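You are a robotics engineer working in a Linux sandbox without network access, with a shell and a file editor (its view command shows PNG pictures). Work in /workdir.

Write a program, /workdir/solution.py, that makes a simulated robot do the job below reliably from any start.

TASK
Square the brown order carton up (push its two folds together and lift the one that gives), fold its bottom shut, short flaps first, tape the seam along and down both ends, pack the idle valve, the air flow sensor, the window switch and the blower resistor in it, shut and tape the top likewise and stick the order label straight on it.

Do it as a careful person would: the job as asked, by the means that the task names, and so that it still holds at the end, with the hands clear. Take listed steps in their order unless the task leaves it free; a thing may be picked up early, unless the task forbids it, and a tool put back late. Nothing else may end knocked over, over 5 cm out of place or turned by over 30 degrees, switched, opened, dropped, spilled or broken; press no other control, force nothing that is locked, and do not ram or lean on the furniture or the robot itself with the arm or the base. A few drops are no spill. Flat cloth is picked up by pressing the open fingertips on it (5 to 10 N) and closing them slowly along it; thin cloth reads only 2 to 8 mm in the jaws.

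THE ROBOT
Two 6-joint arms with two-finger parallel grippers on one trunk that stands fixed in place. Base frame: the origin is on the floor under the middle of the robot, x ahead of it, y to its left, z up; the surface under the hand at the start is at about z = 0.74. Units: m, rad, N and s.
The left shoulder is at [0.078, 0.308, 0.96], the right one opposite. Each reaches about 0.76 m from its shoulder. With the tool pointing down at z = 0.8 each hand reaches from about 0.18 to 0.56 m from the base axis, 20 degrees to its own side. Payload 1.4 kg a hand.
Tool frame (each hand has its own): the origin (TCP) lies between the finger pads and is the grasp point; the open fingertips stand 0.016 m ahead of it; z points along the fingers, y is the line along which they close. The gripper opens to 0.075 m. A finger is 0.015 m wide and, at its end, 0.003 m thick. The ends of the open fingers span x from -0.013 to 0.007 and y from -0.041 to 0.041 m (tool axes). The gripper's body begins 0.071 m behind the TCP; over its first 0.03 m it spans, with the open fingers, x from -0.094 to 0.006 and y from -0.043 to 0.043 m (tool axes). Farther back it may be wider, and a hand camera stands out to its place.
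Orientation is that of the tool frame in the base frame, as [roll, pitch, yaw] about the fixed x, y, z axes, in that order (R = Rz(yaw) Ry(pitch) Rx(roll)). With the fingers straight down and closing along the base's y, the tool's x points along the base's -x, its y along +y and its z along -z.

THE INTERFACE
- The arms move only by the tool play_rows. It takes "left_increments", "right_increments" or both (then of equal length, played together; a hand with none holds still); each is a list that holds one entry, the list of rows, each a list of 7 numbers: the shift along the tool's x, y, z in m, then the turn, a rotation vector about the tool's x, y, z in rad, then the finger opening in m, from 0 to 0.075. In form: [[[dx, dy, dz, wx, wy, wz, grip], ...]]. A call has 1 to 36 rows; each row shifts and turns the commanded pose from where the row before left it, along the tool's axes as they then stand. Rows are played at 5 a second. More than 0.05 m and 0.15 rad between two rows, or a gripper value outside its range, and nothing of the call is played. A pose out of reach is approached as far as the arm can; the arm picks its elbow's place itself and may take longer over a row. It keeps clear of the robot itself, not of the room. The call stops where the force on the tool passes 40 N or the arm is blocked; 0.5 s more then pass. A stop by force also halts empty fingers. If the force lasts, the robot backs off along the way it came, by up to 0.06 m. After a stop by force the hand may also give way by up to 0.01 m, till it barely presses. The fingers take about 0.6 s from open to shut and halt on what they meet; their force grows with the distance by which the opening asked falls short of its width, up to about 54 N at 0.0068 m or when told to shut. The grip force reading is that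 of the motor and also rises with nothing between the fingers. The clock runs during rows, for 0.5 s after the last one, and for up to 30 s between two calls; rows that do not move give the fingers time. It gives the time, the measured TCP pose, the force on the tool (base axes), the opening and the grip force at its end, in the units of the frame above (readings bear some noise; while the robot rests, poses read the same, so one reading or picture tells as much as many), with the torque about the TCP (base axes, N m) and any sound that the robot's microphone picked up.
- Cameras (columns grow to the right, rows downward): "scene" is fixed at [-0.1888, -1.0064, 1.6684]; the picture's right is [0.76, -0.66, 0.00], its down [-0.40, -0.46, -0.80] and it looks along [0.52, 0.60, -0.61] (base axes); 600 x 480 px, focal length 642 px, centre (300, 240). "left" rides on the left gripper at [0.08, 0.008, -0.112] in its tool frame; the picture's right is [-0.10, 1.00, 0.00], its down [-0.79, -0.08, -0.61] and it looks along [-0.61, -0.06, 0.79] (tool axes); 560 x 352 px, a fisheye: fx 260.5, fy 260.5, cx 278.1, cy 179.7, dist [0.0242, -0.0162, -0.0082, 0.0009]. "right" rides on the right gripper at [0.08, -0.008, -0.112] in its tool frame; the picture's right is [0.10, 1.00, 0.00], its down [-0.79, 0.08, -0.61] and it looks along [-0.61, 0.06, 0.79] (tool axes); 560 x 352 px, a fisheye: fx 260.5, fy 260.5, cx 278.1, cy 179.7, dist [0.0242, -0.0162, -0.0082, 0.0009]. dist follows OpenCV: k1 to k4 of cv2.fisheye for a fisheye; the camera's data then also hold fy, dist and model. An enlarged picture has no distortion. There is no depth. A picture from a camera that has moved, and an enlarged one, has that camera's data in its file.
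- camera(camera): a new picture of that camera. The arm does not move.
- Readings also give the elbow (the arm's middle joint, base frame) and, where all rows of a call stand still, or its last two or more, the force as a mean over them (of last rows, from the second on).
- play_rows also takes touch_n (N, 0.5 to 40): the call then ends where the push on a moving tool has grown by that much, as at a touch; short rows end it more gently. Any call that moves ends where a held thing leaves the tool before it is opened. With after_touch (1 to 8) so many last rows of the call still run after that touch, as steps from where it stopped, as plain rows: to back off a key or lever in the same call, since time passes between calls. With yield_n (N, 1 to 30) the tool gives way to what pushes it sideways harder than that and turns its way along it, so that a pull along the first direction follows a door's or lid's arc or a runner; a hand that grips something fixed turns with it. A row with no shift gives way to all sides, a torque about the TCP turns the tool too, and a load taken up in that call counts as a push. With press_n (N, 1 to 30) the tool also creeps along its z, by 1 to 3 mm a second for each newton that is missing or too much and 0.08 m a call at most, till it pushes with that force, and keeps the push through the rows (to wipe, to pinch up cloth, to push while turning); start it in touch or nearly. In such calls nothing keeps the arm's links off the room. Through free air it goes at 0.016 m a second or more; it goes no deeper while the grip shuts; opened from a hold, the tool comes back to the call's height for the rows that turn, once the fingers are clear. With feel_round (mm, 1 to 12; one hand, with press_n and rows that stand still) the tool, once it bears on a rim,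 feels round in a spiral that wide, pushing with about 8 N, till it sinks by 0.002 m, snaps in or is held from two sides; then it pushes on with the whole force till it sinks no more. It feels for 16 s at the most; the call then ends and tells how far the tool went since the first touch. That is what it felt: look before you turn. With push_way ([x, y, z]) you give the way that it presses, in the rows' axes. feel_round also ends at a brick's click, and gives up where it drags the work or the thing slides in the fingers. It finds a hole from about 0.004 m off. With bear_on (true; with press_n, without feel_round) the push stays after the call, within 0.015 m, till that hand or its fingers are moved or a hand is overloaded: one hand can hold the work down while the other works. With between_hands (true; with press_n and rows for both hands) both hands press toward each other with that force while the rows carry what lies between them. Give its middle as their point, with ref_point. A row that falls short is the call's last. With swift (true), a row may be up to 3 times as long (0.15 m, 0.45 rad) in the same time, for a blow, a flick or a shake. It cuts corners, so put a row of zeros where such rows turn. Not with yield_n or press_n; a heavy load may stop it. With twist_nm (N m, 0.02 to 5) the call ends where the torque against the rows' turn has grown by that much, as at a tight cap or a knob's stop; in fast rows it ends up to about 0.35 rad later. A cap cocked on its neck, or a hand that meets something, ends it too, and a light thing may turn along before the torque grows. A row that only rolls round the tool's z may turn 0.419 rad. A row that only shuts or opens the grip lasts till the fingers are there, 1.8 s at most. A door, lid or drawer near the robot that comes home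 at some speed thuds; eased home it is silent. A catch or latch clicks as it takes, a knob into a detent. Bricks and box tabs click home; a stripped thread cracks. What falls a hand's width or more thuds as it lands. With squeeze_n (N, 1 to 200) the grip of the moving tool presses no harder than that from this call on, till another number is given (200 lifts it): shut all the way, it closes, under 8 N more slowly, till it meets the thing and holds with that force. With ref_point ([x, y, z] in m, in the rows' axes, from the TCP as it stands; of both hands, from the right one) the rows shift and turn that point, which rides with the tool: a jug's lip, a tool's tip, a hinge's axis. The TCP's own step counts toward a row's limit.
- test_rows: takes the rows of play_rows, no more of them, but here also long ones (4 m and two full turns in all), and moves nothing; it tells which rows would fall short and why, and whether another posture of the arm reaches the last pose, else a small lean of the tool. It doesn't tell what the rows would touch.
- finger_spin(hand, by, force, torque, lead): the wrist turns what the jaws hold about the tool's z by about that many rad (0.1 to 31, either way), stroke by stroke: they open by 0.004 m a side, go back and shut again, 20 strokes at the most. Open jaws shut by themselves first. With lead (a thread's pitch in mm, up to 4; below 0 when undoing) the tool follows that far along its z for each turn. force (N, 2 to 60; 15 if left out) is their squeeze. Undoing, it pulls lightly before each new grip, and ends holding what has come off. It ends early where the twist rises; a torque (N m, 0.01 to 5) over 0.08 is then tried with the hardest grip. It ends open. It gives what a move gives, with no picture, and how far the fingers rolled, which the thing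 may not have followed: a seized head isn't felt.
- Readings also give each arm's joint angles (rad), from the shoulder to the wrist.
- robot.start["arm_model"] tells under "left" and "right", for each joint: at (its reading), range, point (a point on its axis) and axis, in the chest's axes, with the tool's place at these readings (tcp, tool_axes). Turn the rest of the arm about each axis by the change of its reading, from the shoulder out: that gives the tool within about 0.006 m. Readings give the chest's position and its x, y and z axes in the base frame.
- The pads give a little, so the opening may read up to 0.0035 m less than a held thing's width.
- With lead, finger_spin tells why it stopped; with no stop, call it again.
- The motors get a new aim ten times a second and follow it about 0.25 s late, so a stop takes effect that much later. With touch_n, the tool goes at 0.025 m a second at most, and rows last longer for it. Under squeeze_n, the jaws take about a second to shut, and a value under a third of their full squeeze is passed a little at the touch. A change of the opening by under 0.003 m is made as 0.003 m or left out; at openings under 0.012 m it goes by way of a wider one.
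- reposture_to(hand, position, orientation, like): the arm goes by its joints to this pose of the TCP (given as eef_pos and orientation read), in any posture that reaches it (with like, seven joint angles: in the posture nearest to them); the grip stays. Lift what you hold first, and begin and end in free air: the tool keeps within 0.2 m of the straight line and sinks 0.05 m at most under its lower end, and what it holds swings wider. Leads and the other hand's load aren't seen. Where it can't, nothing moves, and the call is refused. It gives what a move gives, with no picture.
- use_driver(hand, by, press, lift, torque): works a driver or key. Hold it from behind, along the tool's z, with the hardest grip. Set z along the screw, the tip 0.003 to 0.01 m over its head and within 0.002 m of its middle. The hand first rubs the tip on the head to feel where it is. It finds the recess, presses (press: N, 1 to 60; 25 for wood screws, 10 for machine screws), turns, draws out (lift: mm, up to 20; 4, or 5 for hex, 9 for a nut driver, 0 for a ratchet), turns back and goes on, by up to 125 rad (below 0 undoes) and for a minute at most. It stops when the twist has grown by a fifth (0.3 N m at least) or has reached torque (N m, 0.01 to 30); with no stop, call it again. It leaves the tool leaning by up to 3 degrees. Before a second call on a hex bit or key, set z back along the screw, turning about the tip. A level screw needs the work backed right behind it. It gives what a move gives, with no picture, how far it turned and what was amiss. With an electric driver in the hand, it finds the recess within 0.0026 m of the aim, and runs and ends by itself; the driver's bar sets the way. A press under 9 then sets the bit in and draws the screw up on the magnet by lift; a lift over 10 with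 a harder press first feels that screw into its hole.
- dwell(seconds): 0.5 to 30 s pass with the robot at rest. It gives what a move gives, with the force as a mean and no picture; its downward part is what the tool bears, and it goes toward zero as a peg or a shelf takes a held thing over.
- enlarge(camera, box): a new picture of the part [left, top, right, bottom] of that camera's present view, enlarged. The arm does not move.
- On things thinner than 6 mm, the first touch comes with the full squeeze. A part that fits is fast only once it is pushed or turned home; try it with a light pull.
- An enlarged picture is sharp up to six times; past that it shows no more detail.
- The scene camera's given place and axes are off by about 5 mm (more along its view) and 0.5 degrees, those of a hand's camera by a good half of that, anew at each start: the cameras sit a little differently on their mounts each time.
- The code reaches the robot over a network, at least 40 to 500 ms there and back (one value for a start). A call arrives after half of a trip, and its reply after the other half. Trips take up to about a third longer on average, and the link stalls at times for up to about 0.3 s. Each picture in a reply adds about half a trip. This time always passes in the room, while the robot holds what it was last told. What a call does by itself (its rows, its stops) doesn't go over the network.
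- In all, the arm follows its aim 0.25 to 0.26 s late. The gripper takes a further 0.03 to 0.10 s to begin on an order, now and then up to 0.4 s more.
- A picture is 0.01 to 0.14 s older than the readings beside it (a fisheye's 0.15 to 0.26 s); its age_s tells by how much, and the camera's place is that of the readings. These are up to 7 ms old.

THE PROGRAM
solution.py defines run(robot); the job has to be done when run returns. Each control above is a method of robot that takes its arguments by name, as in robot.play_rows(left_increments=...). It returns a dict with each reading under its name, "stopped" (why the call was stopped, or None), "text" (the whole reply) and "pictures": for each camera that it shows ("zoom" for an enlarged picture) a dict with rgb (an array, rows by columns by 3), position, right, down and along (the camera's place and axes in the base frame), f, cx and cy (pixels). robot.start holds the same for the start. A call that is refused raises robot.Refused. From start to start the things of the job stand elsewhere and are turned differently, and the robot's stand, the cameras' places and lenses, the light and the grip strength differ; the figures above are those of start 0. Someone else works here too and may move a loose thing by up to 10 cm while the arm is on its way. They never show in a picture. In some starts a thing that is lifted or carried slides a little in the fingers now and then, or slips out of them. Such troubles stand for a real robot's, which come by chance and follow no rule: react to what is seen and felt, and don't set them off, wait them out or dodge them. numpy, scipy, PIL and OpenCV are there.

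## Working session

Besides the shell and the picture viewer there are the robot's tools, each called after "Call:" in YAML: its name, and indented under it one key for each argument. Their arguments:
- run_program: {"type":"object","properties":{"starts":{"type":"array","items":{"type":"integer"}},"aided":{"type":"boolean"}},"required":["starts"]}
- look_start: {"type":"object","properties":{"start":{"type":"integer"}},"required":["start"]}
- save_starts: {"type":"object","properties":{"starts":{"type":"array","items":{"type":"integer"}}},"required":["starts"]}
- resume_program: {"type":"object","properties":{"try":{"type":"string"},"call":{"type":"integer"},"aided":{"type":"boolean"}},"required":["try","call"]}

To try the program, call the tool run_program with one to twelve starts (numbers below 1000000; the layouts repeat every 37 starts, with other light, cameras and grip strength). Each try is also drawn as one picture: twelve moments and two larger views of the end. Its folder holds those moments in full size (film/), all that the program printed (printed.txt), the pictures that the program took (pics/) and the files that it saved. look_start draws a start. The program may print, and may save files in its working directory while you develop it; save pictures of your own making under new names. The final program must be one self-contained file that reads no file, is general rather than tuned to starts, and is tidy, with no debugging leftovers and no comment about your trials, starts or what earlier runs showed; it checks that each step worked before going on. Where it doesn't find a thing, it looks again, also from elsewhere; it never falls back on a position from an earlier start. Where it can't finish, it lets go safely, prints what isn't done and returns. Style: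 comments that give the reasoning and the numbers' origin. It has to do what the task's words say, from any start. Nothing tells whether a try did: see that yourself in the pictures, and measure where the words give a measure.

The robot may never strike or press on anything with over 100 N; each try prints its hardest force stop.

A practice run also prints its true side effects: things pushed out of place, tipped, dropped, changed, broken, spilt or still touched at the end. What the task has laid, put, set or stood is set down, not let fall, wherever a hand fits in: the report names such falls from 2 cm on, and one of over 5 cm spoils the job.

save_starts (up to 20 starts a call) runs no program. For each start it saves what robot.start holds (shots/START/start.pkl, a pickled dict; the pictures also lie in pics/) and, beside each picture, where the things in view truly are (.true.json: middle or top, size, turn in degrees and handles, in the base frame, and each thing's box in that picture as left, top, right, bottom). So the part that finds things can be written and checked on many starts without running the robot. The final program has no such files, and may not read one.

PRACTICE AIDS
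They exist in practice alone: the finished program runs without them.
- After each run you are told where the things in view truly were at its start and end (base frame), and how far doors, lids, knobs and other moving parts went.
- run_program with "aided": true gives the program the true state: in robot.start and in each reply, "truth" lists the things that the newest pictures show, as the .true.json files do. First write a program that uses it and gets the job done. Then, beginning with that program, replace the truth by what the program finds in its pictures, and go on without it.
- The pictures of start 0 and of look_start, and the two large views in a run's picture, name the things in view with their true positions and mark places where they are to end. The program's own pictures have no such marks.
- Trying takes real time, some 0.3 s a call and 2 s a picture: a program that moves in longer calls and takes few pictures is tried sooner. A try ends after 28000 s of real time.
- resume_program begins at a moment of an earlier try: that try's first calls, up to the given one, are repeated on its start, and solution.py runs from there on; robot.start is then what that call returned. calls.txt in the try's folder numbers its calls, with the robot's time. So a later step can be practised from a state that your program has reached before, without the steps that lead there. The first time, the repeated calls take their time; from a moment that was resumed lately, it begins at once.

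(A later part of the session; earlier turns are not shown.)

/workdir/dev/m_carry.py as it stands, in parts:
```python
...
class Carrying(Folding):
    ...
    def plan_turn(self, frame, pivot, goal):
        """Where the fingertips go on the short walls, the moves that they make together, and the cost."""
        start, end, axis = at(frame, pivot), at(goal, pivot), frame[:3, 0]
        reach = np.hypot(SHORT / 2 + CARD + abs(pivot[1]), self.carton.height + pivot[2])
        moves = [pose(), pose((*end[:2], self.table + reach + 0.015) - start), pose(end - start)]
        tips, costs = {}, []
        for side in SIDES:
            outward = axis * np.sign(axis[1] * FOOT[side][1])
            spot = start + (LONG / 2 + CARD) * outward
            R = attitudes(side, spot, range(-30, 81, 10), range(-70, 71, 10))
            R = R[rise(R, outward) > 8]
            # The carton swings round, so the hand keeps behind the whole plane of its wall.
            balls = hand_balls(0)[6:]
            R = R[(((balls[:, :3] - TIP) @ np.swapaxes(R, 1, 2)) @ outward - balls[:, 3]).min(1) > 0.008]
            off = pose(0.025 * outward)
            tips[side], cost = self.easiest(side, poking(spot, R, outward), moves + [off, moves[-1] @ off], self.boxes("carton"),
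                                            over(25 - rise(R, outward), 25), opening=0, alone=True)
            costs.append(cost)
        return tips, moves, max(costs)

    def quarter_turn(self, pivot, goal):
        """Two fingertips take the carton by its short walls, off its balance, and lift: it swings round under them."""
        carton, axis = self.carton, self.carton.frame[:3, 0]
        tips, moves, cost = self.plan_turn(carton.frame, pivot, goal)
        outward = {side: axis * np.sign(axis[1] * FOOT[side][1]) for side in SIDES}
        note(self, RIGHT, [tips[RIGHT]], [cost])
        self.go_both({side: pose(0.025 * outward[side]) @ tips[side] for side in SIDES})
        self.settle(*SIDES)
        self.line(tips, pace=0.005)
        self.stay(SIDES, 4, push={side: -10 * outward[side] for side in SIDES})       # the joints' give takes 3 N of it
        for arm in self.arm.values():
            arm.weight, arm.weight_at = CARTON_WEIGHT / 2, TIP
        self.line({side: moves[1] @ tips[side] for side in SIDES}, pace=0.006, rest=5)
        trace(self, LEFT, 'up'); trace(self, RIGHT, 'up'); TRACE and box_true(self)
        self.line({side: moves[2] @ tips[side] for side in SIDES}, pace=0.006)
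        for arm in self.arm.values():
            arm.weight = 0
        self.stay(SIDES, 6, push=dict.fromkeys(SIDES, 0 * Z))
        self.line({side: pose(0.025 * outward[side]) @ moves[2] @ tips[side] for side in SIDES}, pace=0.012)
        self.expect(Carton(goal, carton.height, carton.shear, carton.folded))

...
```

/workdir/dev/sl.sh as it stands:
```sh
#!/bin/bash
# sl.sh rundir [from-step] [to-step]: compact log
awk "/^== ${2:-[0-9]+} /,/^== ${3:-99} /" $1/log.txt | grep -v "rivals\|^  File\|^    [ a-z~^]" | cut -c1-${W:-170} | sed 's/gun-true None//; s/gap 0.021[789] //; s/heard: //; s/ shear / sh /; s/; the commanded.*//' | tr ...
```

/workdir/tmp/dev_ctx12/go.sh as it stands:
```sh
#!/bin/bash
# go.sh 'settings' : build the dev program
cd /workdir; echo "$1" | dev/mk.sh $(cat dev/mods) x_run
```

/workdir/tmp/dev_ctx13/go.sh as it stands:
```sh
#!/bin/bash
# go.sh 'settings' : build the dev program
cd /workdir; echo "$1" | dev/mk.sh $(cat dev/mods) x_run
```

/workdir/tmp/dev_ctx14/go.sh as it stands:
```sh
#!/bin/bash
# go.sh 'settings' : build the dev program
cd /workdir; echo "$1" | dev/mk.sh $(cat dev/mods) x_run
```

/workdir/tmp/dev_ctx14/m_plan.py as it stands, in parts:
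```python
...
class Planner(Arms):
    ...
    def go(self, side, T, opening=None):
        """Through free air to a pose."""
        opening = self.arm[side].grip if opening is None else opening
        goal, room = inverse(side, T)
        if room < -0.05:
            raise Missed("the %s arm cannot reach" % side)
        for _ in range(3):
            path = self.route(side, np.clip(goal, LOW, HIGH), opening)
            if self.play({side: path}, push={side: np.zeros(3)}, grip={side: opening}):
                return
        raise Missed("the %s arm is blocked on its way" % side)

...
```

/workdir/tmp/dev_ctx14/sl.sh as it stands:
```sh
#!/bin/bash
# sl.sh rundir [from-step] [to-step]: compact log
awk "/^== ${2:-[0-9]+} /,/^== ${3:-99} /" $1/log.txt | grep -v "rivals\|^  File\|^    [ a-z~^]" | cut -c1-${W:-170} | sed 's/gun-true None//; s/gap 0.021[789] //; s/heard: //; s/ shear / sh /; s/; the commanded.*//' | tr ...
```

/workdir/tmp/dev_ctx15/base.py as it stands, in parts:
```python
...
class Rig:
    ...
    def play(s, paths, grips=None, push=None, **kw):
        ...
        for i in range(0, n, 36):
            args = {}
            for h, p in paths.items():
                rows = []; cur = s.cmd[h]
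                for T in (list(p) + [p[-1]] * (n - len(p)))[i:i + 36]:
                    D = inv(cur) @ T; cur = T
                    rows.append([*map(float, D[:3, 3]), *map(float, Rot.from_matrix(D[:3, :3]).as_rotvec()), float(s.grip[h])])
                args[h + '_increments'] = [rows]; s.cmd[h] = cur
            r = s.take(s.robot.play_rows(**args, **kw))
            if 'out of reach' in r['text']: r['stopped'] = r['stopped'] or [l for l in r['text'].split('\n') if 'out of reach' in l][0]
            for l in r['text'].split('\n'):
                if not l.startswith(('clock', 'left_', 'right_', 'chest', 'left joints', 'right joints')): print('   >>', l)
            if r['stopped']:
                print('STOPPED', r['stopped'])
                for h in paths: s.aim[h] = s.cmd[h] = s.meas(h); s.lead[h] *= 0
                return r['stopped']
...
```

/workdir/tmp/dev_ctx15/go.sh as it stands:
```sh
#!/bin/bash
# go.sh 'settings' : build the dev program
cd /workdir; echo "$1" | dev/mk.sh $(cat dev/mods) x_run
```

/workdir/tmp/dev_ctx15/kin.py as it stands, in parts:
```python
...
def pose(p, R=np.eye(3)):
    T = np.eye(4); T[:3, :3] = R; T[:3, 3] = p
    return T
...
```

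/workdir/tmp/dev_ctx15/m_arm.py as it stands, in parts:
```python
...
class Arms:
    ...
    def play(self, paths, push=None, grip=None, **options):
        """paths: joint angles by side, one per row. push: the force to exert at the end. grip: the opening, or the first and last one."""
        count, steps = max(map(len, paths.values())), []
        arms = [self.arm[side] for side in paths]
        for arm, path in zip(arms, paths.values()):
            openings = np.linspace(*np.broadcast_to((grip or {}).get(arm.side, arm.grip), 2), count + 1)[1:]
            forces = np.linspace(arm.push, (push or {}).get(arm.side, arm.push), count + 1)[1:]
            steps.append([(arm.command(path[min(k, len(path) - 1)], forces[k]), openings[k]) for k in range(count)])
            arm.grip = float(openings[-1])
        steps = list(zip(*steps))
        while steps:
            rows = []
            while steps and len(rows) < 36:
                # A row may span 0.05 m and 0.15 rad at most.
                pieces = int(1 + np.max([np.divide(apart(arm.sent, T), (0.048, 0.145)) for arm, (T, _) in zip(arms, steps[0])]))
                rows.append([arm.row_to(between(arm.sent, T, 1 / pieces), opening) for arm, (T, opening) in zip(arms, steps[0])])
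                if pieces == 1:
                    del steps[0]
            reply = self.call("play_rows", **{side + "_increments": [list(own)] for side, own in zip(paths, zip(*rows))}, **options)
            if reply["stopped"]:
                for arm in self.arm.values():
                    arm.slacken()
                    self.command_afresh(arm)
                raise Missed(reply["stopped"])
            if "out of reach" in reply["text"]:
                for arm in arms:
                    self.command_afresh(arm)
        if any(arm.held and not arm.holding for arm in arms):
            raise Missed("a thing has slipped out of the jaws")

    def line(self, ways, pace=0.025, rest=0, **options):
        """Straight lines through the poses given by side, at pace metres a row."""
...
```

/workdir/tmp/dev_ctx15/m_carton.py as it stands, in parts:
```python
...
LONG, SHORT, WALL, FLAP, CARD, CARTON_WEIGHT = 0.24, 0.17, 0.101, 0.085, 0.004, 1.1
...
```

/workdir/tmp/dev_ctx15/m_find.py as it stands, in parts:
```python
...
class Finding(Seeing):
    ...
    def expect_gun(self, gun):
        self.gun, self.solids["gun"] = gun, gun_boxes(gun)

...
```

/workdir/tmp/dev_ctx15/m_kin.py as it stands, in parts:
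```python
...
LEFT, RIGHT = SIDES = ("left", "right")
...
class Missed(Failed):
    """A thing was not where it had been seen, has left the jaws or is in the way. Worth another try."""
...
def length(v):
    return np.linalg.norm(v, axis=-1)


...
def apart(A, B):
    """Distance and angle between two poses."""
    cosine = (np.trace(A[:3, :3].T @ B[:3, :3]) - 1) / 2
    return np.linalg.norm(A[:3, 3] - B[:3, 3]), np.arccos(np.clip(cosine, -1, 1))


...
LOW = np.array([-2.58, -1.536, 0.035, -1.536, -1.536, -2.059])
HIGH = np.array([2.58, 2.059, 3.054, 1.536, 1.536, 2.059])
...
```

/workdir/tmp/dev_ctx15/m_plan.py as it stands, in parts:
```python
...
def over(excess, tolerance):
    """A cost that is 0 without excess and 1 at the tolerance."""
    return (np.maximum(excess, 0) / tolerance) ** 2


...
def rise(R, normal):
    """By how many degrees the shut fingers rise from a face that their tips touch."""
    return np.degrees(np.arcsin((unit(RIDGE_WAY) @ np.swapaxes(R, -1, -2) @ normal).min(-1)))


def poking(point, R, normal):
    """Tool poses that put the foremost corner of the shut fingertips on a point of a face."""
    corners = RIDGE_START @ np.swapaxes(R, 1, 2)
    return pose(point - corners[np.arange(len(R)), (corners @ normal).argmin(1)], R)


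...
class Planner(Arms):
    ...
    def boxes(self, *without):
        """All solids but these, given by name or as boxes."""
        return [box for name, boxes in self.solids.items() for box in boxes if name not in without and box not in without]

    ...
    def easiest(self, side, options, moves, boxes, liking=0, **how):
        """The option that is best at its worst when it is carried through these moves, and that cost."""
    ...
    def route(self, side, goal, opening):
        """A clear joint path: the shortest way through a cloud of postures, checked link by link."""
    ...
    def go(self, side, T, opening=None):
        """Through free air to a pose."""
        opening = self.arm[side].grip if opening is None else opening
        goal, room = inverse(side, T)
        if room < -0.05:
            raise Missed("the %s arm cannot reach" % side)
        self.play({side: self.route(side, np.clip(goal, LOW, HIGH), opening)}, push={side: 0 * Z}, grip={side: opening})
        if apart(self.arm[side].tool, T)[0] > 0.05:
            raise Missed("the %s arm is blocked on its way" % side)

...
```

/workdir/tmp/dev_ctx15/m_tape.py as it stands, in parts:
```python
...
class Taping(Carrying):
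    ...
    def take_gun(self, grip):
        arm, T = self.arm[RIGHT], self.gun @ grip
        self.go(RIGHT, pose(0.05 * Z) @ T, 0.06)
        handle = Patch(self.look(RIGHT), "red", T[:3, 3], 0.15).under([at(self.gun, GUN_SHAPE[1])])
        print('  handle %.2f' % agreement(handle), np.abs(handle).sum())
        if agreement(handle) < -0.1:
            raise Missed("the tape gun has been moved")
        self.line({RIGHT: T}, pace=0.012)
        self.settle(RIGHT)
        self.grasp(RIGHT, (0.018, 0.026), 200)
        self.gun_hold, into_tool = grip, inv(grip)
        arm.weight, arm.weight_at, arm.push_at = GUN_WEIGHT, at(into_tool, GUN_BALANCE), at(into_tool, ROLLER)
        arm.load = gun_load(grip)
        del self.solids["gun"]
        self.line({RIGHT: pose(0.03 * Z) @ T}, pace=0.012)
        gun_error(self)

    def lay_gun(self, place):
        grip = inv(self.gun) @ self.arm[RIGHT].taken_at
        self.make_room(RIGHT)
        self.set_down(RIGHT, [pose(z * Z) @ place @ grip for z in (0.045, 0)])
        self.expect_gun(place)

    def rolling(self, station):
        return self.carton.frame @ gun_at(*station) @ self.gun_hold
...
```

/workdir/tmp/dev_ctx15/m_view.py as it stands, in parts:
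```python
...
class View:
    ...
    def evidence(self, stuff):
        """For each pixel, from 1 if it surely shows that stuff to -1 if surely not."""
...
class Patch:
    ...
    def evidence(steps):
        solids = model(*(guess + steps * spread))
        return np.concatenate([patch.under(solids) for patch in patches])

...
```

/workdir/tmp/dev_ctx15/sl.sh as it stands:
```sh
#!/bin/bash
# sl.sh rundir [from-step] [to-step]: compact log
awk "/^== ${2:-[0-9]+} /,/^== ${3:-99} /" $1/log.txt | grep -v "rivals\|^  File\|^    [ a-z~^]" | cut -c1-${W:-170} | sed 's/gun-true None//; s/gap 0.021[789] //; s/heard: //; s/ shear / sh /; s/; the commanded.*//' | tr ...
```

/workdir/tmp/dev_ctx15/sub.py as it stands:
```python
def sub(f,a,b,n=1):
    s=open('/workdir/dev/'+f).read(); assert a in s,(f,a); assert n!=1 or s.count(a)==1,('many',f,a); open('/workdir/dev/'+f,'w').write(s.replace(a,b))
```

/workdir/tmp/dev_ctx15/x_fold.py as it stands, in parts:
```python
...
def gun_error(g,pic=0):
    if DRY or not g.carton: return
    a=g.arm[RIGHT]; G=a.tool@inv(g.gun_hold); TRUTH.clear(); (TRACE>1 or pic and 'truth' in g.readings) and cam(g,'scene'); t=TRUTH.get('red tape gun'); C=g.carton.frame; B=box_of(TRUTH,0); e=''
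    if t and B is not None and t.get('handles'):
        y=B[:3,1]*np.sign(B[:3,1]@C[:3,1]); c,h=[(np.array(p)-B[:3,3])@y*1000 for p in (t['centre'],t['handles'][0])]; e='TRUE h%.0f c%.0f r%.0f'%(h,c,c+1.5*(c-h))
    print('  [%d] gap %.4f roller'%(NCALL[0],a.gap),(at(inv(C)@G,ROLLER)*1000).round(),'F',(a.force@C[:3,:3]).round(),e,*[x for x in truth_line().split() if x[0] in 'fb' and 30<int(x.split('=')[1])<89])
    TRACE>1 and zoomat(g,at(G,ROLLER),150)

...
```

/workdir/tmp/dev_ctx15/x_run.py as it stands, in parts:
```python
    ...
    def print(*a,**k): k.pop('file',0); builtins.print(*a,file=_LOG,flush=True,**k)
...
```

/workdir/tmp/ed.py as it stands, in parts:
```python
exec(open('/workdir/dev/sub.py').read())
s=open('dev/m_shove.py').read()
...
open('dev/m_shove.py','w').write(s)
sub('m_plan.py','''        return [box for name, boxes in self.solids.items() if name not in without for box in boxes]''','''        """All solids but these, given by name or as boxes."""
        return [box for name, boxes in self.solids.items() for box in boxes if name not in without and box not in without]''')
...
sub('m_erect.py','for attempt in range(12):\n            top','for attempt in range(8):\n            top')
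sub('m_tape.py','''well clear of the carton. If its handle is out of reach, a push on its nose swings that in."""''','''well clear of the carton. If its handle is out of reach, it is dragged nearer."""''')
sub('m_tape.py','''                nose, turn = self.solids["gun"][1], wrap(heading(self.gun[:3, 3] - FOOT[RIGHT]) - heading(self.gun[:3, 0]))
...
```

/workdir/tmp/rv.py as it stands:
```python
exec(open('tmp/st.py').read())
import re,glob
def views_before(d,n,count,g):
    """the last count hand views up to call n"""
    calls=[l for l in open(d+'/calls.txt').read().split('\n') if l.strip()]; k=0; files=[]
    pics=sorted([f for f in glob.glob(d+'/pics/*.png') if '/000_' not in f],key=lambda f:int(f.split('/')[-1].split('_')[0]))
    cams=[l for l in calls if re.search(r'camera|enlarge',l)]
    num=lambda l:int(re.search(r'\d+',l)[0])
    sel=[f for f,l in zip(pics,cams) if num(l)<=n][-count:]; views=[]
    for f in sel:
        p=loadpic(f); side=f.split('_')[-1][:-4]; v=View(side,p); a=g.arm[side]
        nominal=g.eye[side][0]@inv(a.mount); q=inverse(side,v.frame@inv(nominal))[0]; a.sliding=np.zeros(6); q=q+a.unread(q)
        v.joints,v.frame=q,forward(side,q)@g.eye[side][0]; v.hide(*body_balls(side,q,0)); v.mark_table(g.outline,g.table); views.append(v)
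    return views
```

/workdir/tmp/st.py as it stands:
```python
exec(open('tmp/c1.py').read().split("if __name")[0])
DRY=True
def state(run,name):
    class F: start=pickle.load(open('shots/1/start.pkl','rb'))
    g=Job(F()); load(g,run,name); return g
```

```bash
cd /workdir; python3 -c "
import cv2,numpy as np,glob
d='runs/094_start108/'
f=sorted(glob.glob(d+'film/*.png'))[-2:]; print(f)
top=np.hstack([cv2.imread(n)[:,40:600] for n in f])
im=[cv2.imread(d+'seen%04d.jpg'%n) for n in (635,638)]
cv2.imwrite('tmp/a.png',np.vstack([top]+im))"; grep -n "left the tool" -B3 runs/094_start10[3489]/log.txt | grep -v MISSED | sed 's/.*start//; s/.log.txt//' | cut -c1-110 | head -50
```

```text
['runs/094_start108/film/10_1273s.png', 'runs/094_start108/film/11_1462s.png']
103-103-shift_gun right[0.21] [(40, 23, -25)]
103-104-  handle 0.75 1103.8749
103-105-  [184] gap 0.0217 roller [ 579. -133. -129.] F [ 3.  0. -7.] 
103:106:   >> [185] stopped in row 5 (right hand): the held thing left the tool; the commanded pose is now the
--
104-222-  work cost 0.4
104-223-pack_next right[1.21] [(5, -14, -112)]
104-224-  parts [459] 0.341 0.070 y-20 m0.97 | 0.350 0.070 y-20 m0.00
104:225:   >> [462] stopped in row 5 (right hand): the held thing left the tool; the commanded pose is now the
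--
104-300-  rivals [(20258, -4441, np.float64(-0.99))]
104-301-  handle 0.61 1079.3383
104-302-  [592] gap 0.0269 roller [371.   5. -37.] F [ 1.  1. -6.] 
104:303:   >> [593] stopped in row 1 (right hand): the held thing left the tool; the commanded pose is now the
--
108-208-  parts [407] 0.490 0.275 y62 m0.54 | 0.496 0.270 y66 m0.00
108-209-gap 0.0335
108-210-   l down 0.0289 err [-2.  2.  3.] [0. 0. 2.]
108:211:   >> [414] stopped in row 1 (left hand): the held thing left the tool; the commanded pose is now the 
--
108-299-  rivals [(18857, -3232, np.float64(-0.99))]
108-300-  handle 0.63 1159.5355
108-301-  [578] gap 0.0268 roller [ 423. -188.  -30.] F [-0.  1. -4.] 
108:302:   >> [579] stopped in row 9 (right hand): the held thing left the tool; the commanded pose is now the
--
108-322-hold_flaps right[0] [(44, 58, 9)]
108-323-   r across err [  8. -14.  -8.] [ 2. -2.  8.]
108-324-   l hold err [-10.   2.  -4.] [-1. -0. 24.]
108:325:   >> [648] stopped in row 8 (right hand): the held thing left the tool; the commanded pose is now the
--
108-340-    ~~~~~~~~~^^^^^^^^^^^^^^^^^^^^^^^^^^^^^^^^^^^^^^^^^^^^^^^^^^^^^^^^^^^^^^^^^^^^^^^^^^^^
108-341-  File "solution.py", line 314, in play
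108-342-    raise Missed(reply["stopped"])
108:343:<run_path>.Missed: stopped in row 8 (right hand): the held thing left the tool; the commanded pose is 
--
109-259-   r 120 err [-2. -4.  3.] [-4.  0.  5.]
109-260-  seen [517] t=1252 match 0.960 [ 0.457 -0.228  0.78 ] yaw -50.4 shear 0.0 moved [3. 2.] | true ltf=65
109-261-squeeze_crease right[1522.56    3.27] [(3, -4, -40), (0, 0, -41), (0, 0, -41), (0, 0, -41), (3, -4, -4
109:262:   >> [521] stopped in row 11 (right hand): the held thing left the tool; the commanded pose is now th
```

View /workdir/tmp/a.png

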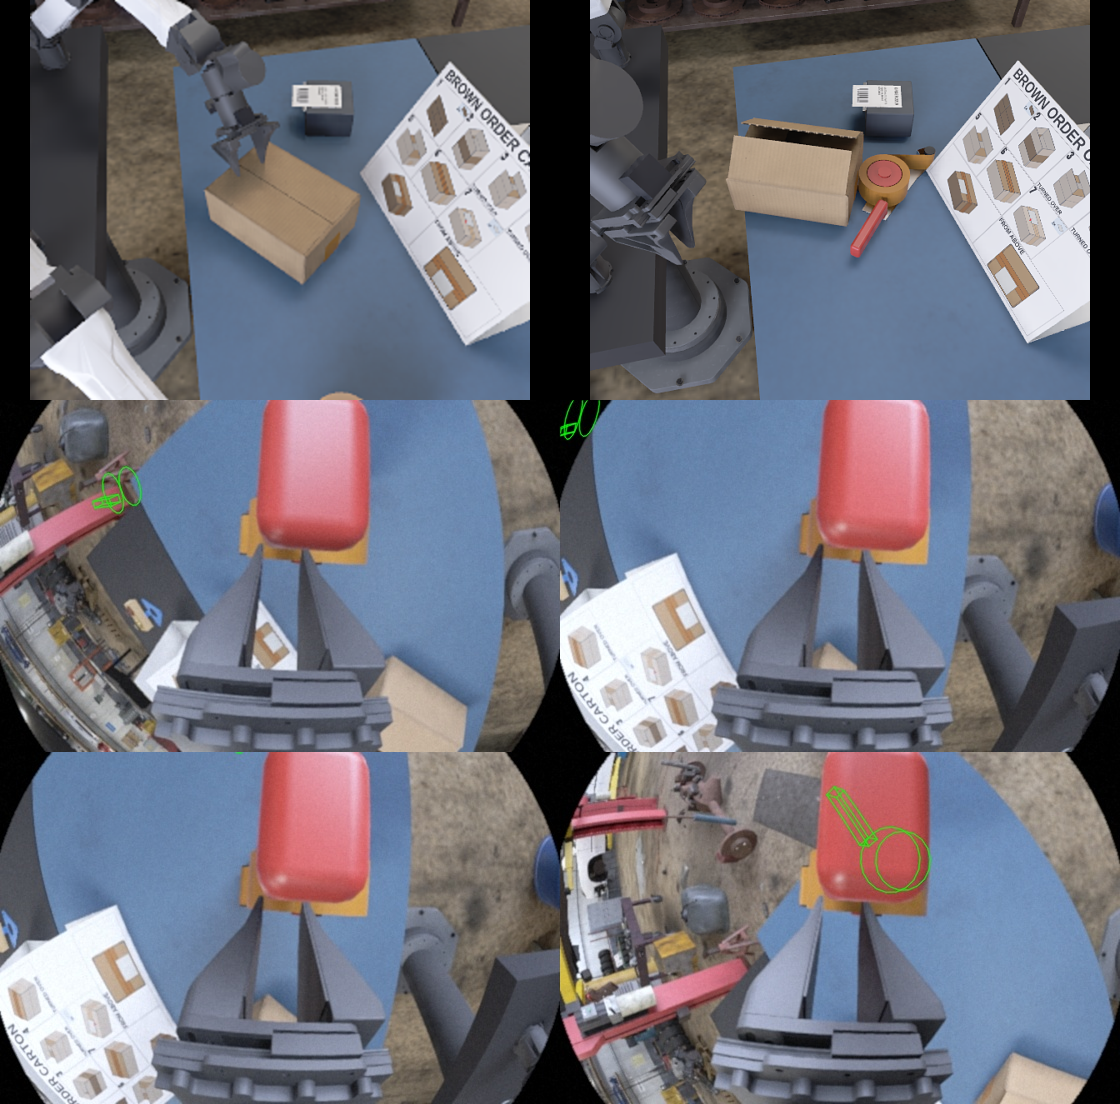

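```bash
cd /workdir; sed -n '571,580p;616,636p' runs/094_start108/calls.txt | sed 's/play_rows//' | tr '\n' ';'; echo; grep -n "def look_at" -A34 dev/m_eyes.py; cat dev/m_things.py | sed -n 1,30p; grep -h "^  \[[0-9]*\] gap" runs/094_start1*/log.txt -B1 | grep -A1 handle | grep gap | awk '{print $3}' | sort | tr '\n' ' '
```

```text
571 1274.2 s ;572 1275.3 s dwell;573 1275.4 s camera;574 1277.1 s ;575 1278.2 s ;576 1279.2 s ;577 1281.8 s ;578 1283.4 s ;579 1286.5 s ;580 1287.3 s reposture_to;616 1355.7 s dwell;617 1355.8 s camera;618 1357.5 s ;619 1358.6 s ;620 1359.6 s ;621 1360.6 s ;622 1363.0 s ;623 1364.4 s ;624 1365.6 s ;625 1366.7 s ;626 1368.5 s ;627 1369.5 s ;628 1371.1 s ;629 1372.7 s ;630 1375.6 s ;631 1376.7 s dwell;632 1376.8 s camera;633 1379.0 s ;634 1380.1 s dwell;635 1380.2 s camera;636 1383.3 s ;
103:    def look_at(self, side, points, distance, again=0, past=()):
104-        """Move the hand no more than it takes to see the points from above, and look. Each time again it goes elsewhere."""
105-        arm, middle = self.arm[side], points.mean(0)
106-        random = np.random.default_rng(again)
107-        q = np.clip(arm.q + random.normal(0, 0.7, (6000, 6)) * random.uniform(size=(6000, 1)), LOW + 0.1, HIGH - 0.1)
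108-        tools = forward(side, q)
109-        way = middle - (tools @ self.eye[side][0])[:, :3, 3]
110-        travel = np.abs((q - arm.q) * SWEEP).max(1)
111-        costs = (2 * np.abs(travel - 0.2 * (again > 0)) - 3 * self.share_seen(side, tools, points, past) + 1.5 * unit(way)[:, 2]
112-                 + 2 * np.log(length(way) / distance) ** 2 + 10 * (q[:, 2] < 0.6))
113-        good = np.argsort(costs)[:500]
114-        cramped = self.gaps(side, q[good], self.boxes())[1].min(1) < 0.035
115-        self.go(side, tools[good[cramped.argmin()]], 0)
116-        return self.look(side)

# ------------------------------------------------------------------ the other things
# Sizes as measured on them. The tape gun's frame lies amid it as it lies on its side:
# x towards the nose, z up. It rolls towards its -y.

GUN_HALF, GUN_WEIGHT = 0.029, 4.2
GUN_BALANCE, GUN_TOP = np.array([0.01, 0, 0]), np.array([0.015, 0.003, GUN_HALF])
ROLLER, ROLLER_RADIUS = np.array([0.141, -0.05, 0.003]), 0.0125
ROLL, ROLL_RADIUS, HANDLE_Y = np.array([0.036, 0.0085, 0]), 0.054, -0.0175
HUB = ROLL + GUN_HALF * Z
GROOVE = np.array([HUB + 0.037 * rot(Z, angle) @ X for angle in range(95, 266, 5)])      # the half of it towards the handle
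GUN_BALLS = np.array([[*(ROLLER + z * Z), ROLLER_RADIUS] for z in (0.013, -0.013)] + [[0.1, -0.025, 0, 0.025], [*ROLL, 0.058]]
                     + [[x, HANDLE_Y, 0, 0.018] for x in (-0.04, -0.075, -0.11, -0.14)])
GUN_SHAPE = [np.array([ROLL + ROLL_RADIUS * rot(Z, angle) @ X + z * Z for angle in range(0, 360, 20) for z in (-0.027, 0.027)]),
             Box(pose(), (-0.1535, HANDLE_Y - 0.011, -0.018), (-0.023, HANDLE_Y + 0.011, 0.014)).corners()]
LABEL, FEEDER_HEIGHT = np.array([0.114, 0.076, 0]), 0.075
PART = np.array([0.074, 0.044, 0.031])        # the four parts are within 0.006 of this


def part_box(place, size=PART + 0.006):
    """A part's frame lies on the table under its middle."""
    return Box(place, np.multiply(size, (-0.5, -0.5, 0)), np.multiply(size, (0.5, 0.5, 1)))


def gun_boxes(gun):
    return [Box(gun, (-0.02, -0.05, -GUN_HALF), (0.092, 0.063, GUN_HALF)), Box(gun, (0.09, -0.063, -GUN_HALF), (0.154, -0.01, GUN_HALF)),
            Box(gun, (-0.154, -0.03, -0.018), (-0.02, -0.005, 0.016))]


def feeder_boxes(label):
0.0217 0.0217 0.0218 0.0218 0.0218 0.0218 0.0218 0.0218 0.0218 0.0218 0.0218 0.0218 0.0218 0.0218 0.0218 0.0218 0.0218 0.0218 0.0218 0.0218 0.0218 0.0218 0.0218 0.0218 0.0218 0.0218 0.0219 0.0220 0.0268 0.0269 
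```

```bash
cd /workdir; python3 - <<'E'
exec(open('/workdir/dev/sub.py').read())
sub('m_arm.py','''grip: the opening, or the first and last one."""''','''grip: the opening, or several from start to end."""''')
sub('m_arm.py','''            openings = np.linspace(*np.broadcast_to((grip or {}).get(arm.side, arm.grip), 2), count + 1)[1:]
''','''            openings = np.ravel((grip or {}).get(arm.side, arm.grip))
            openings = np.interp(range(1, count + 1), np.linspace(0, count, len(openings)), openings)
''')
sub('m_plan.py','''        """Through free air to a pose."""
        opening = self.arm[side].grip if opening is None else opening
''','''        """Through free air to a pose. The jaws shut only half way there, or they could catch again what they have let go."""
        arm = self.arm[side]
        opening = arm.grip if opening is None else opening
''')
sub('m_plan.py','''        self.play({side: self.route(side, np.clip(goal, LOW, HIGH), opening)}, push={side: 0 * Z}, grip={side: opening})
        if apart(self.arm[side].tool, T)[0] > 0.05:''','''        path = self.route(side, np.clip(goal, LOW, HIGH), opening)
        openings = np.where(np.arange(len(path) + 1) < len(path) / 2, max(opening, arm.grip), opening)
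        self.play({side: path}, push={side: 0 * Z}, grip={side: openings})
        if apart(arm.tool, T)[0] > 0.05:''')
sub('m_tape.py','''for z in (0.045, 0)])
        self.expect_gun(place)''','''for z in (0.045, 0)])
        self.expect_gun(place)
        with suppress(Missed):                # far out the hand cannot rise as high
            self.line({RIGHT: pose(0.065 * Z) @ place @ grip})''')
sub('m_tape.py','''        self.line({RIGHT: pose(0.03 * Z) @ T}, pace=0.012)
        gun_error(self)
''','''        self.line({RIGHT: pose(0.03 * Z) @ T}, pace=0.012, rest=2)
        gun_error(self)
        if abs(arm.gap - arm.held) > 0.002:
            raise Missed("the tape gun has turned in the jaws")
''')
sub('m_carry.py','''            off = pose(0.025 * outward)
            tips[side], cost = self.easiest(side, poking(spot, R, outward), moves + [off, moves[-1] @ off], self.boxes("carton"),
                                            over(25 - rise(R, outward), 25), opening=0, alone=True)''','''            # A fingertip that meets the wall with its straight edge foremost slides off it.
            off, liking = pose(0.025 * outward), over(25 - rise(R, outward), 25) + over(-R[:, :, 0] @ outward - 0.1, 0.25)
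            tips[side], cost = self.easiest(side, poking(spot, R, outward), moves + [off, moves[-1] @ off], self.boxes("carton"),
                                            liking, opening=0, alone=True)''')
sub('m_carry.py','''        self.line({side: moves[2] @ tips[side] for side in SIDES}, pace=0.006)
        for arm''','''        # Fingertips that have lost the carton spring together by 0.04 and more; then they keep above it.
        end = moves[1 if length(self.arm[LEFT].tip - self.arm[RIGHT].tip) < LONG - 0.015 else 2]
        self.line({side: end @ tips[side] for side in SIDES}, pace=0.006)
        for arm''')
sub('m_carry.py','''pose(0.025 * outward[side]) @ moves[2] @ tips[side]''','''pose(0.025 * outward[side]) @ end @ tips[side]''')
E
dev/sl.sh runs/094_start100 7 9 | sed -E 's/ \[\([-0-9, ()]*\)\]//g; s/(left the tool)[^|]*/\1/g' | cut -c1-3600
```

```text
== 7 packing the parts [313] t=677| work cost 10.3|workplace right[0.31]|carry_towards right[0 1000 1000]| r pinch 0.0029 err [-1 -2 -4] [-0 0 2]| r over 0.0029 err [1 -2 -2] [-6 0 -3]| seen [327] t=709 match 0.902 [0.443 -0.116 0.79 ] yaw -47.5 sh 0.0 moved [-37 34] | true ltf=6 rtf=28 lw=89 [-32 43 -9] -3.8| work cost 4.7|workplace right[0.19]|carry_towards right[0 1000 1000]| r pinch 0.0029 err [-3 -0 -4] [0 -0 3]| r over 0.0029 err [-3 -4 -1] [-7 0 -4]| seen [339] t=730 match 0.698 [0.534 -0.203 0.79 ] yaw -93.4 sh 0.0 moved [54 -53] | true ltf=6 rtf=28 lw=89 [15 -6 -9] -48.3| seen [343] t=737 match 0.789 [0.516 -0.193 0.79 ] yaw -45.7 sh 0.0 moved [36 -43] | true ltf=6 rtf=28 lw=89 [-3 4 -9] -0.7| seen [347] t=743 match 0.818 [0.516 -0.193 0.79 ] yaw -45.7 sh 0.0 moved [36 -43] | true ltf=6 rtf=28 lw=89 [-3 3 -9] -0.7| work cost 1.2|lay_ready left[3.03]| parts [351] 0.246 0.268 y-63 m0.94 | 0.245 0.272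 y-62 m0.00|gap 0.0389| l down 0.0389 err [-3 -0 -1] [1 -0 1]| work cost 1.2|pack_next right[1.82]| parts [368] 0.263 0.290 y-79 m0.88 | 0.260 0.280 y-80 m0.00|gap 0.0395|stow right[2.3]| r down 0.0395 err [33 9 61] [-7 -0 21]| seen [381] t=826 match 0.854 [0.549 -0.213 0.79 ] yaw -42.8 sh 0.0 moved [33 -19] | true ltf=-20 rtf=38 lw=89 [-6 2 -9] 1.2| seen [385] t=831 match 0.793 [0.526 -0.187 0.79 ] yaw -44.0 sh 0.0 moved [10 6] | true ltf=-20 rtf=38 lw=89 [-29 26 -9] -0.0| seen [389] t=836 match 0.757 [0.526 -0.188 0.79 ] yaw -43.8 sh 0.0 moved [10 6] | true ltf=-20 rtf=38 lw=89 [-29 26 -9] 0.2|Traceback (most recent call last):|<run_path>.Failed: the carton does not stand as it should|| t=854.1 |
```

```bash
cd /workdir; cat tmp/fc.py | head -30; cat > tmp/t1.py <<'E'
import builtins
exec(open('tmp/rv.py').read())
P=builtins.print
d='runs/094_start100'; g=state(d[5:],'s7'); out=[]
for n in (327,339,347,385):
    im=cv2.imread(d+'/seen%04d.jpg'%n); k=im.shape[1]//560
    vs=views_before(d,n,k,g)
    for i,v in enumerate(vs):
        e=v.evidence('card'); out.append(np.vstack([cv2.resize(im[:,560*i:560*i+560],None,fx=.6,fy=.6,interpolation=cv2.INTER_AREA),cv2.resize(np.dstack([np.uint8(127+127*e)]*3),None,fx=.6,fy=.6)]))
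    P(n,k)
cv2.imwrite('tmp/a.png',np.hstack(out[:6]))
E
dev/go.sh ''; python3 tmp/t1.py
```

```text
import os; os.environ['OMP_NUM_THREADS']=os.environ['OPENBLAS_NUM_THREADS']='1'
exec(open('tmp/rv.py').read())
import multiprocessing as mp,builtins
def fitv(patches,carton,sh,fl):
    def mv(c,x,y,yaw,s,l,r):
        c=c.moved(x,y,yaw,s); c.folded[LEFT]+=l; c.folded[RIGHT]+=r; return c
    for spread in ((0.012,0.012,4,sh,fl,fl),(0.05,0.05,15,sh,0,0),(0.006,0.006,3,sh,fl/2,fl/2)):
        ch,m=fit(patches,lambda *a:corners_of(mv(carton,*a).boxes()),np.zeros(6),spread); carton=mv(carton,*ch)
        if m>.95 and length(ch[:2])<.025: break
    return carton,m
def one(d):
    g=state(d[5:],'found' if os.path.exists(d+'/found.pkl') else 'ready0'); out=[]
    calls=[l.split() for l in open(d+'/calls.txt') if l[0].isdigit()]
    for l in open(d+'/log.txt'):
        m=re.match(r'  seen \[(\d+)\].*match (\S+) \[(.*?)\] yaw (\S+).*true (.*) \[(.*)\] (\S+)',l)
        if not m or float(m[2])<.85: continue
        A=dict((k,int(v)) for k,v in re.findall(r'(\w+)=(-?\d+)',m[5])); mid=np.array(m[3].split(),float)
        e='b' if mid[2]>.83 else 't'
        if not (30<A.get('b%sf'%e,0)<60 and 30<A.get('f%sf'%e,0)<60): continue
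        n=int(m[1]); cnt=1+(calls[n-2][-1]=='camera'); err=np.array(m[6].split(),float); yaw=float(m[4]); dy=float(m[7])
        views=views_before(d,n,cnt,g); H=WALL+FLAP if e=='b' else WALL+.004
        c=Carton(standing(*mid[:2],yaw,mid[2]+WALL/2),H,0,{NEAR:87,FAR:90,LEFT:45,RIGHT:45})
        P=patches_of(views,'card',c.middle,.25); row=[cnt,*err[:2],dy]
        for sh,fl in ((0,0),(0,6)):
            f,mm=fitv(P,c,sh,fl); row+=[*(err+1000*(f.middle-mid))[:2],dy+wrap(heading(f.frame[:3,0])-yaw)]
        out.append(row+[f.folded[LEFT],f.folded[RIGHT],A['b%sf'%e],A['f%sf'%e]])
        if len(out)>11: break
    return d,np.array(out)
if __name__=='__main__':
    for d,o in mp.Pool(2).imap(one,['runs/088_start66']+sorted(glob.glob('runs/082_start[456]*'))):
327 2
339 2
347 2
385 2
```

View /workdir/tmp/a.png

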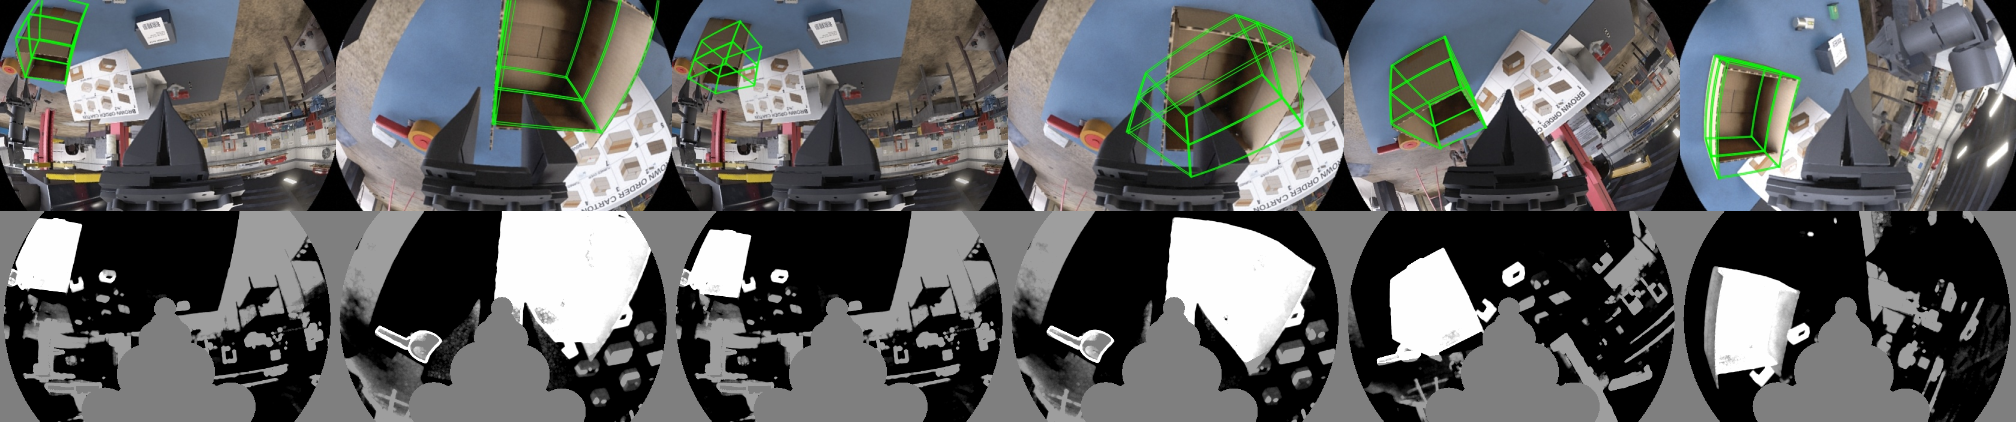

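```bash
cd /workdir; cat > tmp/t1.py <<'E'
import builtins
exec(open('tmp/rv.py').read())
P=builtins.print
d='runs/094_start100'; g=state(d[5:],'s7')
v=views_before(d,347,2,g)[1]
for name,(x,y) in dict(outer=(55,180),outer2=(52,250),inner=(165,200),inside=(120,200),paper=(215,260),paper2=(240,215),table=(120,40)).items():
    s=np.s_[y-2:y+3,x-2:x+3]; P(name,v.rgb[s].mean((0,1)).round(),v.warmth[s].mean().round(2),v.light[s].mean().round(2))
E
python3 tmp/t1.py; dev/sl.sh runs/094_start103 7 9 | sed -E 's/ \[\([-0-9, ()]*\)\]//g; s/ [rl] (pinch|over)[^|]*\|//g; s/workplace[^|]*\|//g; s/ t=[0-9]*//g; s/ sh 0.0//g' | cut -c1-5000
```

```text
outer [255. 241. 217.] 0.53 0.49
outer2 [254. 243. 220.] 0.52 0.5
inner [216. 193. 173.] 0.59 0.29
inside [29. 22. 18.] 0.72 -1.53
paper [103. 105. 117.] 0.26 -0.25
paper2 [ 94.  96. 106.] 0.27 -0.33
table [112. 135. 170.] -0.01 -0.03
== 7 packing the parts [353]| work cost 30.0|carry_towards right[0.06 1000 1000 ]| seen [366] match 0.967 [0.52 -0.22 0.778] yaw -52.6 moved [-0 5] | true lw=90 [-11 -10 -11] -1.7| work cost 4.0| cost here 30.0 best 1.1|carry_towards right[0.01 1000 1000 ]| seen [379] match 0.885 [0.551 -0.404 0.778] yaw -68.2 moved [31 -4] | true lw=90 [11 -19 -11] -17.7| cost here 1.0 best 1.0| draw in: 352.3 to 3.4, reach 1.0 [-0.1 0.075 0 ]|drag right[1.05 1125 ]| r there err [-20 -10 -28] [7 -0 1]| parts [392] 0.537 -0.875 y-43 m0.02 | 0.580 -0.916 y-46 m0.43 | 0.482 -0.010 y-23 m0.85 | 0.476 0.110 y69 m0.91 | 0.600 0.028 y-1 m0.27|lay_ready left[4.6]| parts [396] 0.606 0.037 y-3 m0.47 | 0.600 0.028 y-1 m0.00|gap 0.049| l down 0.0490 err [1 2 -0] [1 -2 2]| work cost 30.8|carry_towards right[0.01 1000 1000 ]| seen [424] match 0.980 [0.533 -0.404 0.778] yaw -60.2 moved [-18 -1] | true lw=90 [-8 -20 -11] -9.6| work cost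 25.6|carry_towards right[0.01 1000 1000 ]| seen [439] match 0.958 [0.523 -0.226 0.778] yaw -52.9 moved [3 -1] | true lw=90 [-10 4 -11] 1.4| work cost 4.1| cost here 508.5 best 508.6| draw in: 191.3 to 17.0, reach 614.0 [-0.1 0.1 0 ]| parts [442] 0.483 -0.011 y-22 m0.85 | 0.758 -0.174 y-67 m0.54 | 0.476 0.110 y69 m0.90 | 0.552 0.066 y25 m0.39| cost here 23.1 best 1.0|carry_towards right[0.01 1000 1000 ]| seen [456] match 0.879 [0.554 -0.404 0.778] yaw -69.2 moved [34 -4] | true lw=90 [12 -17 -11] -18.7| seen [460] match 0.961 [0.532 -0.414 0.778] yaw -55.7 moved [12 -14] | true lw=90 [-10 -27 -11] -5.2| cost here 0.5 best 0.5| draw in: 567.3 to 3.6, reach 4.2 [-0.1 -0.1 0 ]|drag right[4.19 1141.42]| r there err [-21 -5 -28] [1 2 -1]| parts [471] 0.482 -0.010 y-23 m0.84 | 0.761 -0.177 y-67 m0.54 | 0.476 0.110 y69 m0.90 | 0.541 -0.906 y-61 m0.03 | 0.495 -0.840 y-54 m-0.25 | 0.550 0.065 y26 m0.45| cost here 0.5 best 0.5| draw in: 577.3 to 3.6, reach 5.3 [-0.1 -0.1 0 ]|drag right[5.32 1141.42]| r there err [-19 3 -28] [2 3 1]| parts [484] 0.482 -0.010 y-23 m0.86 | 0.758 -0.179 y-66 m0.55 | 0.477 0.110 y70 m0.91 | 0.490 -0.836 y-55 m-0.22 | 0.539 -0.908 y-59 m0.03 | 0.551 0.065 y26 m0.42| cost here 0.5 best 0.5| draw in: 527.5 to 3.4, reach 4.6 [-0.1 -0.1 0 ]|drag right[4.56 1141.42]| r there err [-17 2 -28] [1 3 -0]| parts [496] 0.756 -0.180 y-69 m0.63 | 0.483 -0.010 y-23 m0.85 | 0.476 0.110 y69 m0.90 | 0.552 0.066 y27 m0.41| cost here 0.5 best 0.5| draw in: 598.7 to 3.8, reach 2.9 [-0.1 -0.1 0 ]|drag right[2.92 1141.42]| r there err [-18 -1 -28] [5 3 -0]| parts [508] 0.756 -0.181 y-70 m0.63 | 0.482 -0.011 y-23 m0.85 | 0.476 0.110 y70 m0.91 | 0.551 0.066 y27 m0.42| cost here 0.5 best 0.5| draw in: 607.7 to 4.0, reach 2.8 [-0.1 -0.1 0 ]|drag right[2.78 1141.42]| r there err [-18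 2 -28] [6 2 -1]| parts [520] 0.481 -0.010 y-23 m0.86 | 0.753 -0.180 y-64 m0.63 | 0.476 0.110 y69 m0.91 | 0.551 0.066 y27 m0.45| cost here 0.4 best 0.4| draw in: 467.2 to 3.2, reach 1.8 [-0.1 -0.075 0 ]|drag right[1.79 1125 ]| r there err [-21 -3 -28] [8 2 -1]| parts [530] 0.751 -0.182 y-68 m0.66 | 0.482 -0.010 y-22 m0.84 | 0.476 0.109 y70 m0.92 | 0.493 -0.833 y-56 m-0.38 | 0.544 -0.908 y-60 m-0.03 | 0.551 0.065 y26 m0.43|Traceback (most recent call last):|<run_path>.Failed: a part is out of reach||.9 lw=90 box [0.544 -0.392 0.789] yaw -51.1 z [0.01 0.01 1 ]|
```

```bash
cd /workdir; grep -m1 parts runs/094_start103/log.txt; python3 -c "
import cv2,numpy as np,glob
d='runs/094_start103/'
im=[cv2.imread(d+n+'.jpg') for n in ('part0496','part0471','seen0379','seen0424')]
t=[i[:,k:k+560] for i in im for k in range(0,i.shape[1],560)]
print([i.shape for i in im]); t+=[0*t[0]]*(-len(t)%3)
cv2.imwrite('tmp/a.png',np.vstack([np.hstack(t[i:i+3]) for i in range(0,len(t),3)]))"; sed -n 1,102p dev/m_eyes.py
```

```text
  parts [29] 0.763 -0.164 y75 m0.80 | 0.483 -0.005 y-23 m0.89 | 0.478 0.113 y70 m0.89 | 0.605 0.032 y-1 m0.47
[(352, 560, 3), (352, 560, 3), (352, 1120, 3), (352, 1120, 3)]

# ------------------------------------------------------------------ looking round
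# The readings are off by a degree or two in every joint, anew at each start. Both hands
# first take pictures from these postures (degrees; left, right). They stay 0.12 m over the table
# and short of the sheet's stand, see all of the table twice, and tell the joints' errors apart.

TOUR = np.radians([[[-35, 5, 80, 60, -40, -105], [-55, -5, 95, 75, 30, -10]],
                   [[-65, 30, 60, 65, 20, -35], [-55, -5, 140, 10, 45, 10]],
                   [[-30, -5, 90, 70, 0, -5], [-20, -40, 120, 60, 20, 40]],
                   [[-75, 0, 145, 35, 75, 60], [-30, -45, 130, 30, -5, -20]],
                   [[-25, -10, 75, 70, -10, -80], [25, -5, 110, 75, -30, -25]],
                   [[10, -25, 105, 50, -40, -5], [55, 0, 70, 75, -10, -10]],
                   [[30, -15, 140, 30, -35, -50], [50, 20, 55, 75, -25, 60]]])


def matched_rays(views):
    """For each two views, the rays to the features that both show."""
    sift, found, pairs = cv2.SIFT_create(1500, contrastThreshold=0.02), [], {}
    for view in views:
        points, looks = sift.detectAndCompute(cv2.cvtColor(view.rgb, cv2.COLOR_RGB2GRAY), np.uint8(~view.hidden))
        if len(points) < 2:
            raise Failed("a hand's camera shows nothing")
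        found.append((view.rays([point.pt for point in points]), np.sqrt(looks / looks.sum(1, keepdims=True))))
    for i, j in zip(*np.triu_indices(len(views), 1)):
        alike = found[i][1] @ found[j][1].T
        best, (second, first) = alike.argmax(1), np.partition(alike, -2, 1)[:, -2:].T
        sure = (1 - first < 0.6 * (1 - second)) & (alike.argmax(0)[best] == np.arange(len(best)))
        if sure.sum() >= 15:
            pairs[i, j] = found[i][0][sure], found[j][0][best[sure]]
    return pairs


def calibrate(views):
    """The joint offsets and camera mounts with which matched rays meet; the views' frames are put right too.
    Gives six offsets and the mount's shift and turn for each arm."""
    pairs, count = matched_rays(views), len(views)
    # The spread of each unknown, as the robot's description has it; each single posture may be off by 0.06 degrees.
    spread = np.r_[np.tile([0.02, 0.008, 0.008, 0.06, 0.04, 0.06] + [0.002, 0.002, 0.006] + [0.005] * 3, 2), [0.001] * 6 * count]
    mounts = [inv(forward(view.name, view.joints)) @ view.frame for view in views]
    errors = np.zeros(len(spread))
    for tolerance in (0.05, 0.02, 0.008, 0.004, 0.002, 0.002, 0.002):
        effects = np.zeros((count, 6, len(errors)))       # of each unknown on each camera's place and turn
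        for k, view in enumerate(views):
            arm, own = 12 * SIDES.index(view.name) + np.arange(12), 24 + 6 * k + np.arange(6)
            tool, points, axes = skeleton(view.name, view.joints + errors[arm[:6]] + errors[own])
            view.frame = tool @ mounts[k] @ pose(errors[arm[6:9]], turn_by(errors[arm[9:]]))
            effects[k][:, arm[:6]] = effects[k][:, own] = np.c_[cross(axes, view.frame[:3, 3] - points), axes].T
            effects[k][:3, arm[6:9]] = effects[k][3:, arm[9:]] = view.frame[:3, :3]
        curvature, slope = np.diag(spread ** -2), errors / spread ** 2
        for (i, j), (a, b) in pairs.items():
            a, b = a @ views[i].frame[:3, :3].T, b @ views[j].frame[:3, :3].T
            base = views[i].frame[:3, 3] - views[j].frame[:3, 3]
            scale = np.hypot(length(cross(a, base)), length(cross(b, base)))
            miss = cross(a, b) @ base / scale
            shift = cross(a, b) - np.outer(cross(a, b) @ unit(base), unit(base))
            rows = np.c_[shift, cross(a, cross(b, base)), -shift, cross(b, cross(base, a))] / scale[:, None]
            weighed = rows.T / (1 + (miss / tolerance) ** 2) ** 2 / 0.002 ** 2
            effect = np.vstack(effects[[i, j]])
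            curvature += effect.T @ (weighed @ rows) @ effect
            slope += effect.T @ (weighed @ miss)
        errors -= np.linalg.solve(curvature, slope)
    return errors[:24].reshape(2, 12)


class Seeing(Planner):

    def look(self, side):
        arm = self.arm[side]
        if self.moving:                       # the arm follows late, and a picture is up to 0.26 s old
            self.wait(0.5)
        view = View(side, self.call("camera", camera=side)["pictures"][side])
        view.joints, view.frame = arm.joints, arm.tool @ inv(arm.reading) @ view.frame @ arm.mount
        for body in self.arm.values():
            centres, radii = body_balls(body.side, body.joints, body.gap, body.load)
            view.hide(centres, radii)
        return view

    def survey(self):
        """Pictures of the whole table, which also calibrate the arms."""
        views = []
        for arm in self.arm.values():
            arm.grip = 0
        for postures in TOUR:
            rows = 3 + int(max(np.abs((q - self.arm[side].q) * SWEEP).max() for side, q in zip(SIDES, postures)) / 0.03)
            self.play({side: [*np.linspace(self.arm[side].q, q, rows), q, q] for side, q in zip(SIDES, postures)})
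            views += [self.look(side) for side in SIDES]
        for arm, errors in zip(self.arm.values(), calibrate(views)):
            arm.offset, arm.mount = errors[:6], pose(errors[6:9], turn_by(errors[9:]))
            arm.q = arm.q + arm.offset
        self.eye = {view.name: (inv(self.arm[view.name].tool) @ view.frame, view, ~view.hidden) for view in views[-2:]}
        return views

    def share_seen(self, side, tools, points, past=()):
        """How many of these points the hand's camera shows, past the fingers and some boxes, for each tool pose."""
        mount, view, clear = self.eye[side]
        cameras = tools @ mount
        ways = points - cameras[:, None, :3, 3]
        shown = view.sample(clear, at(view.frame, ways @ cameras[:, :3, :3]))
        for box in past:
            shown *= box.entry(cameras[:, None, :3, 3], ways) > 1
        return shown.mean(1)
```

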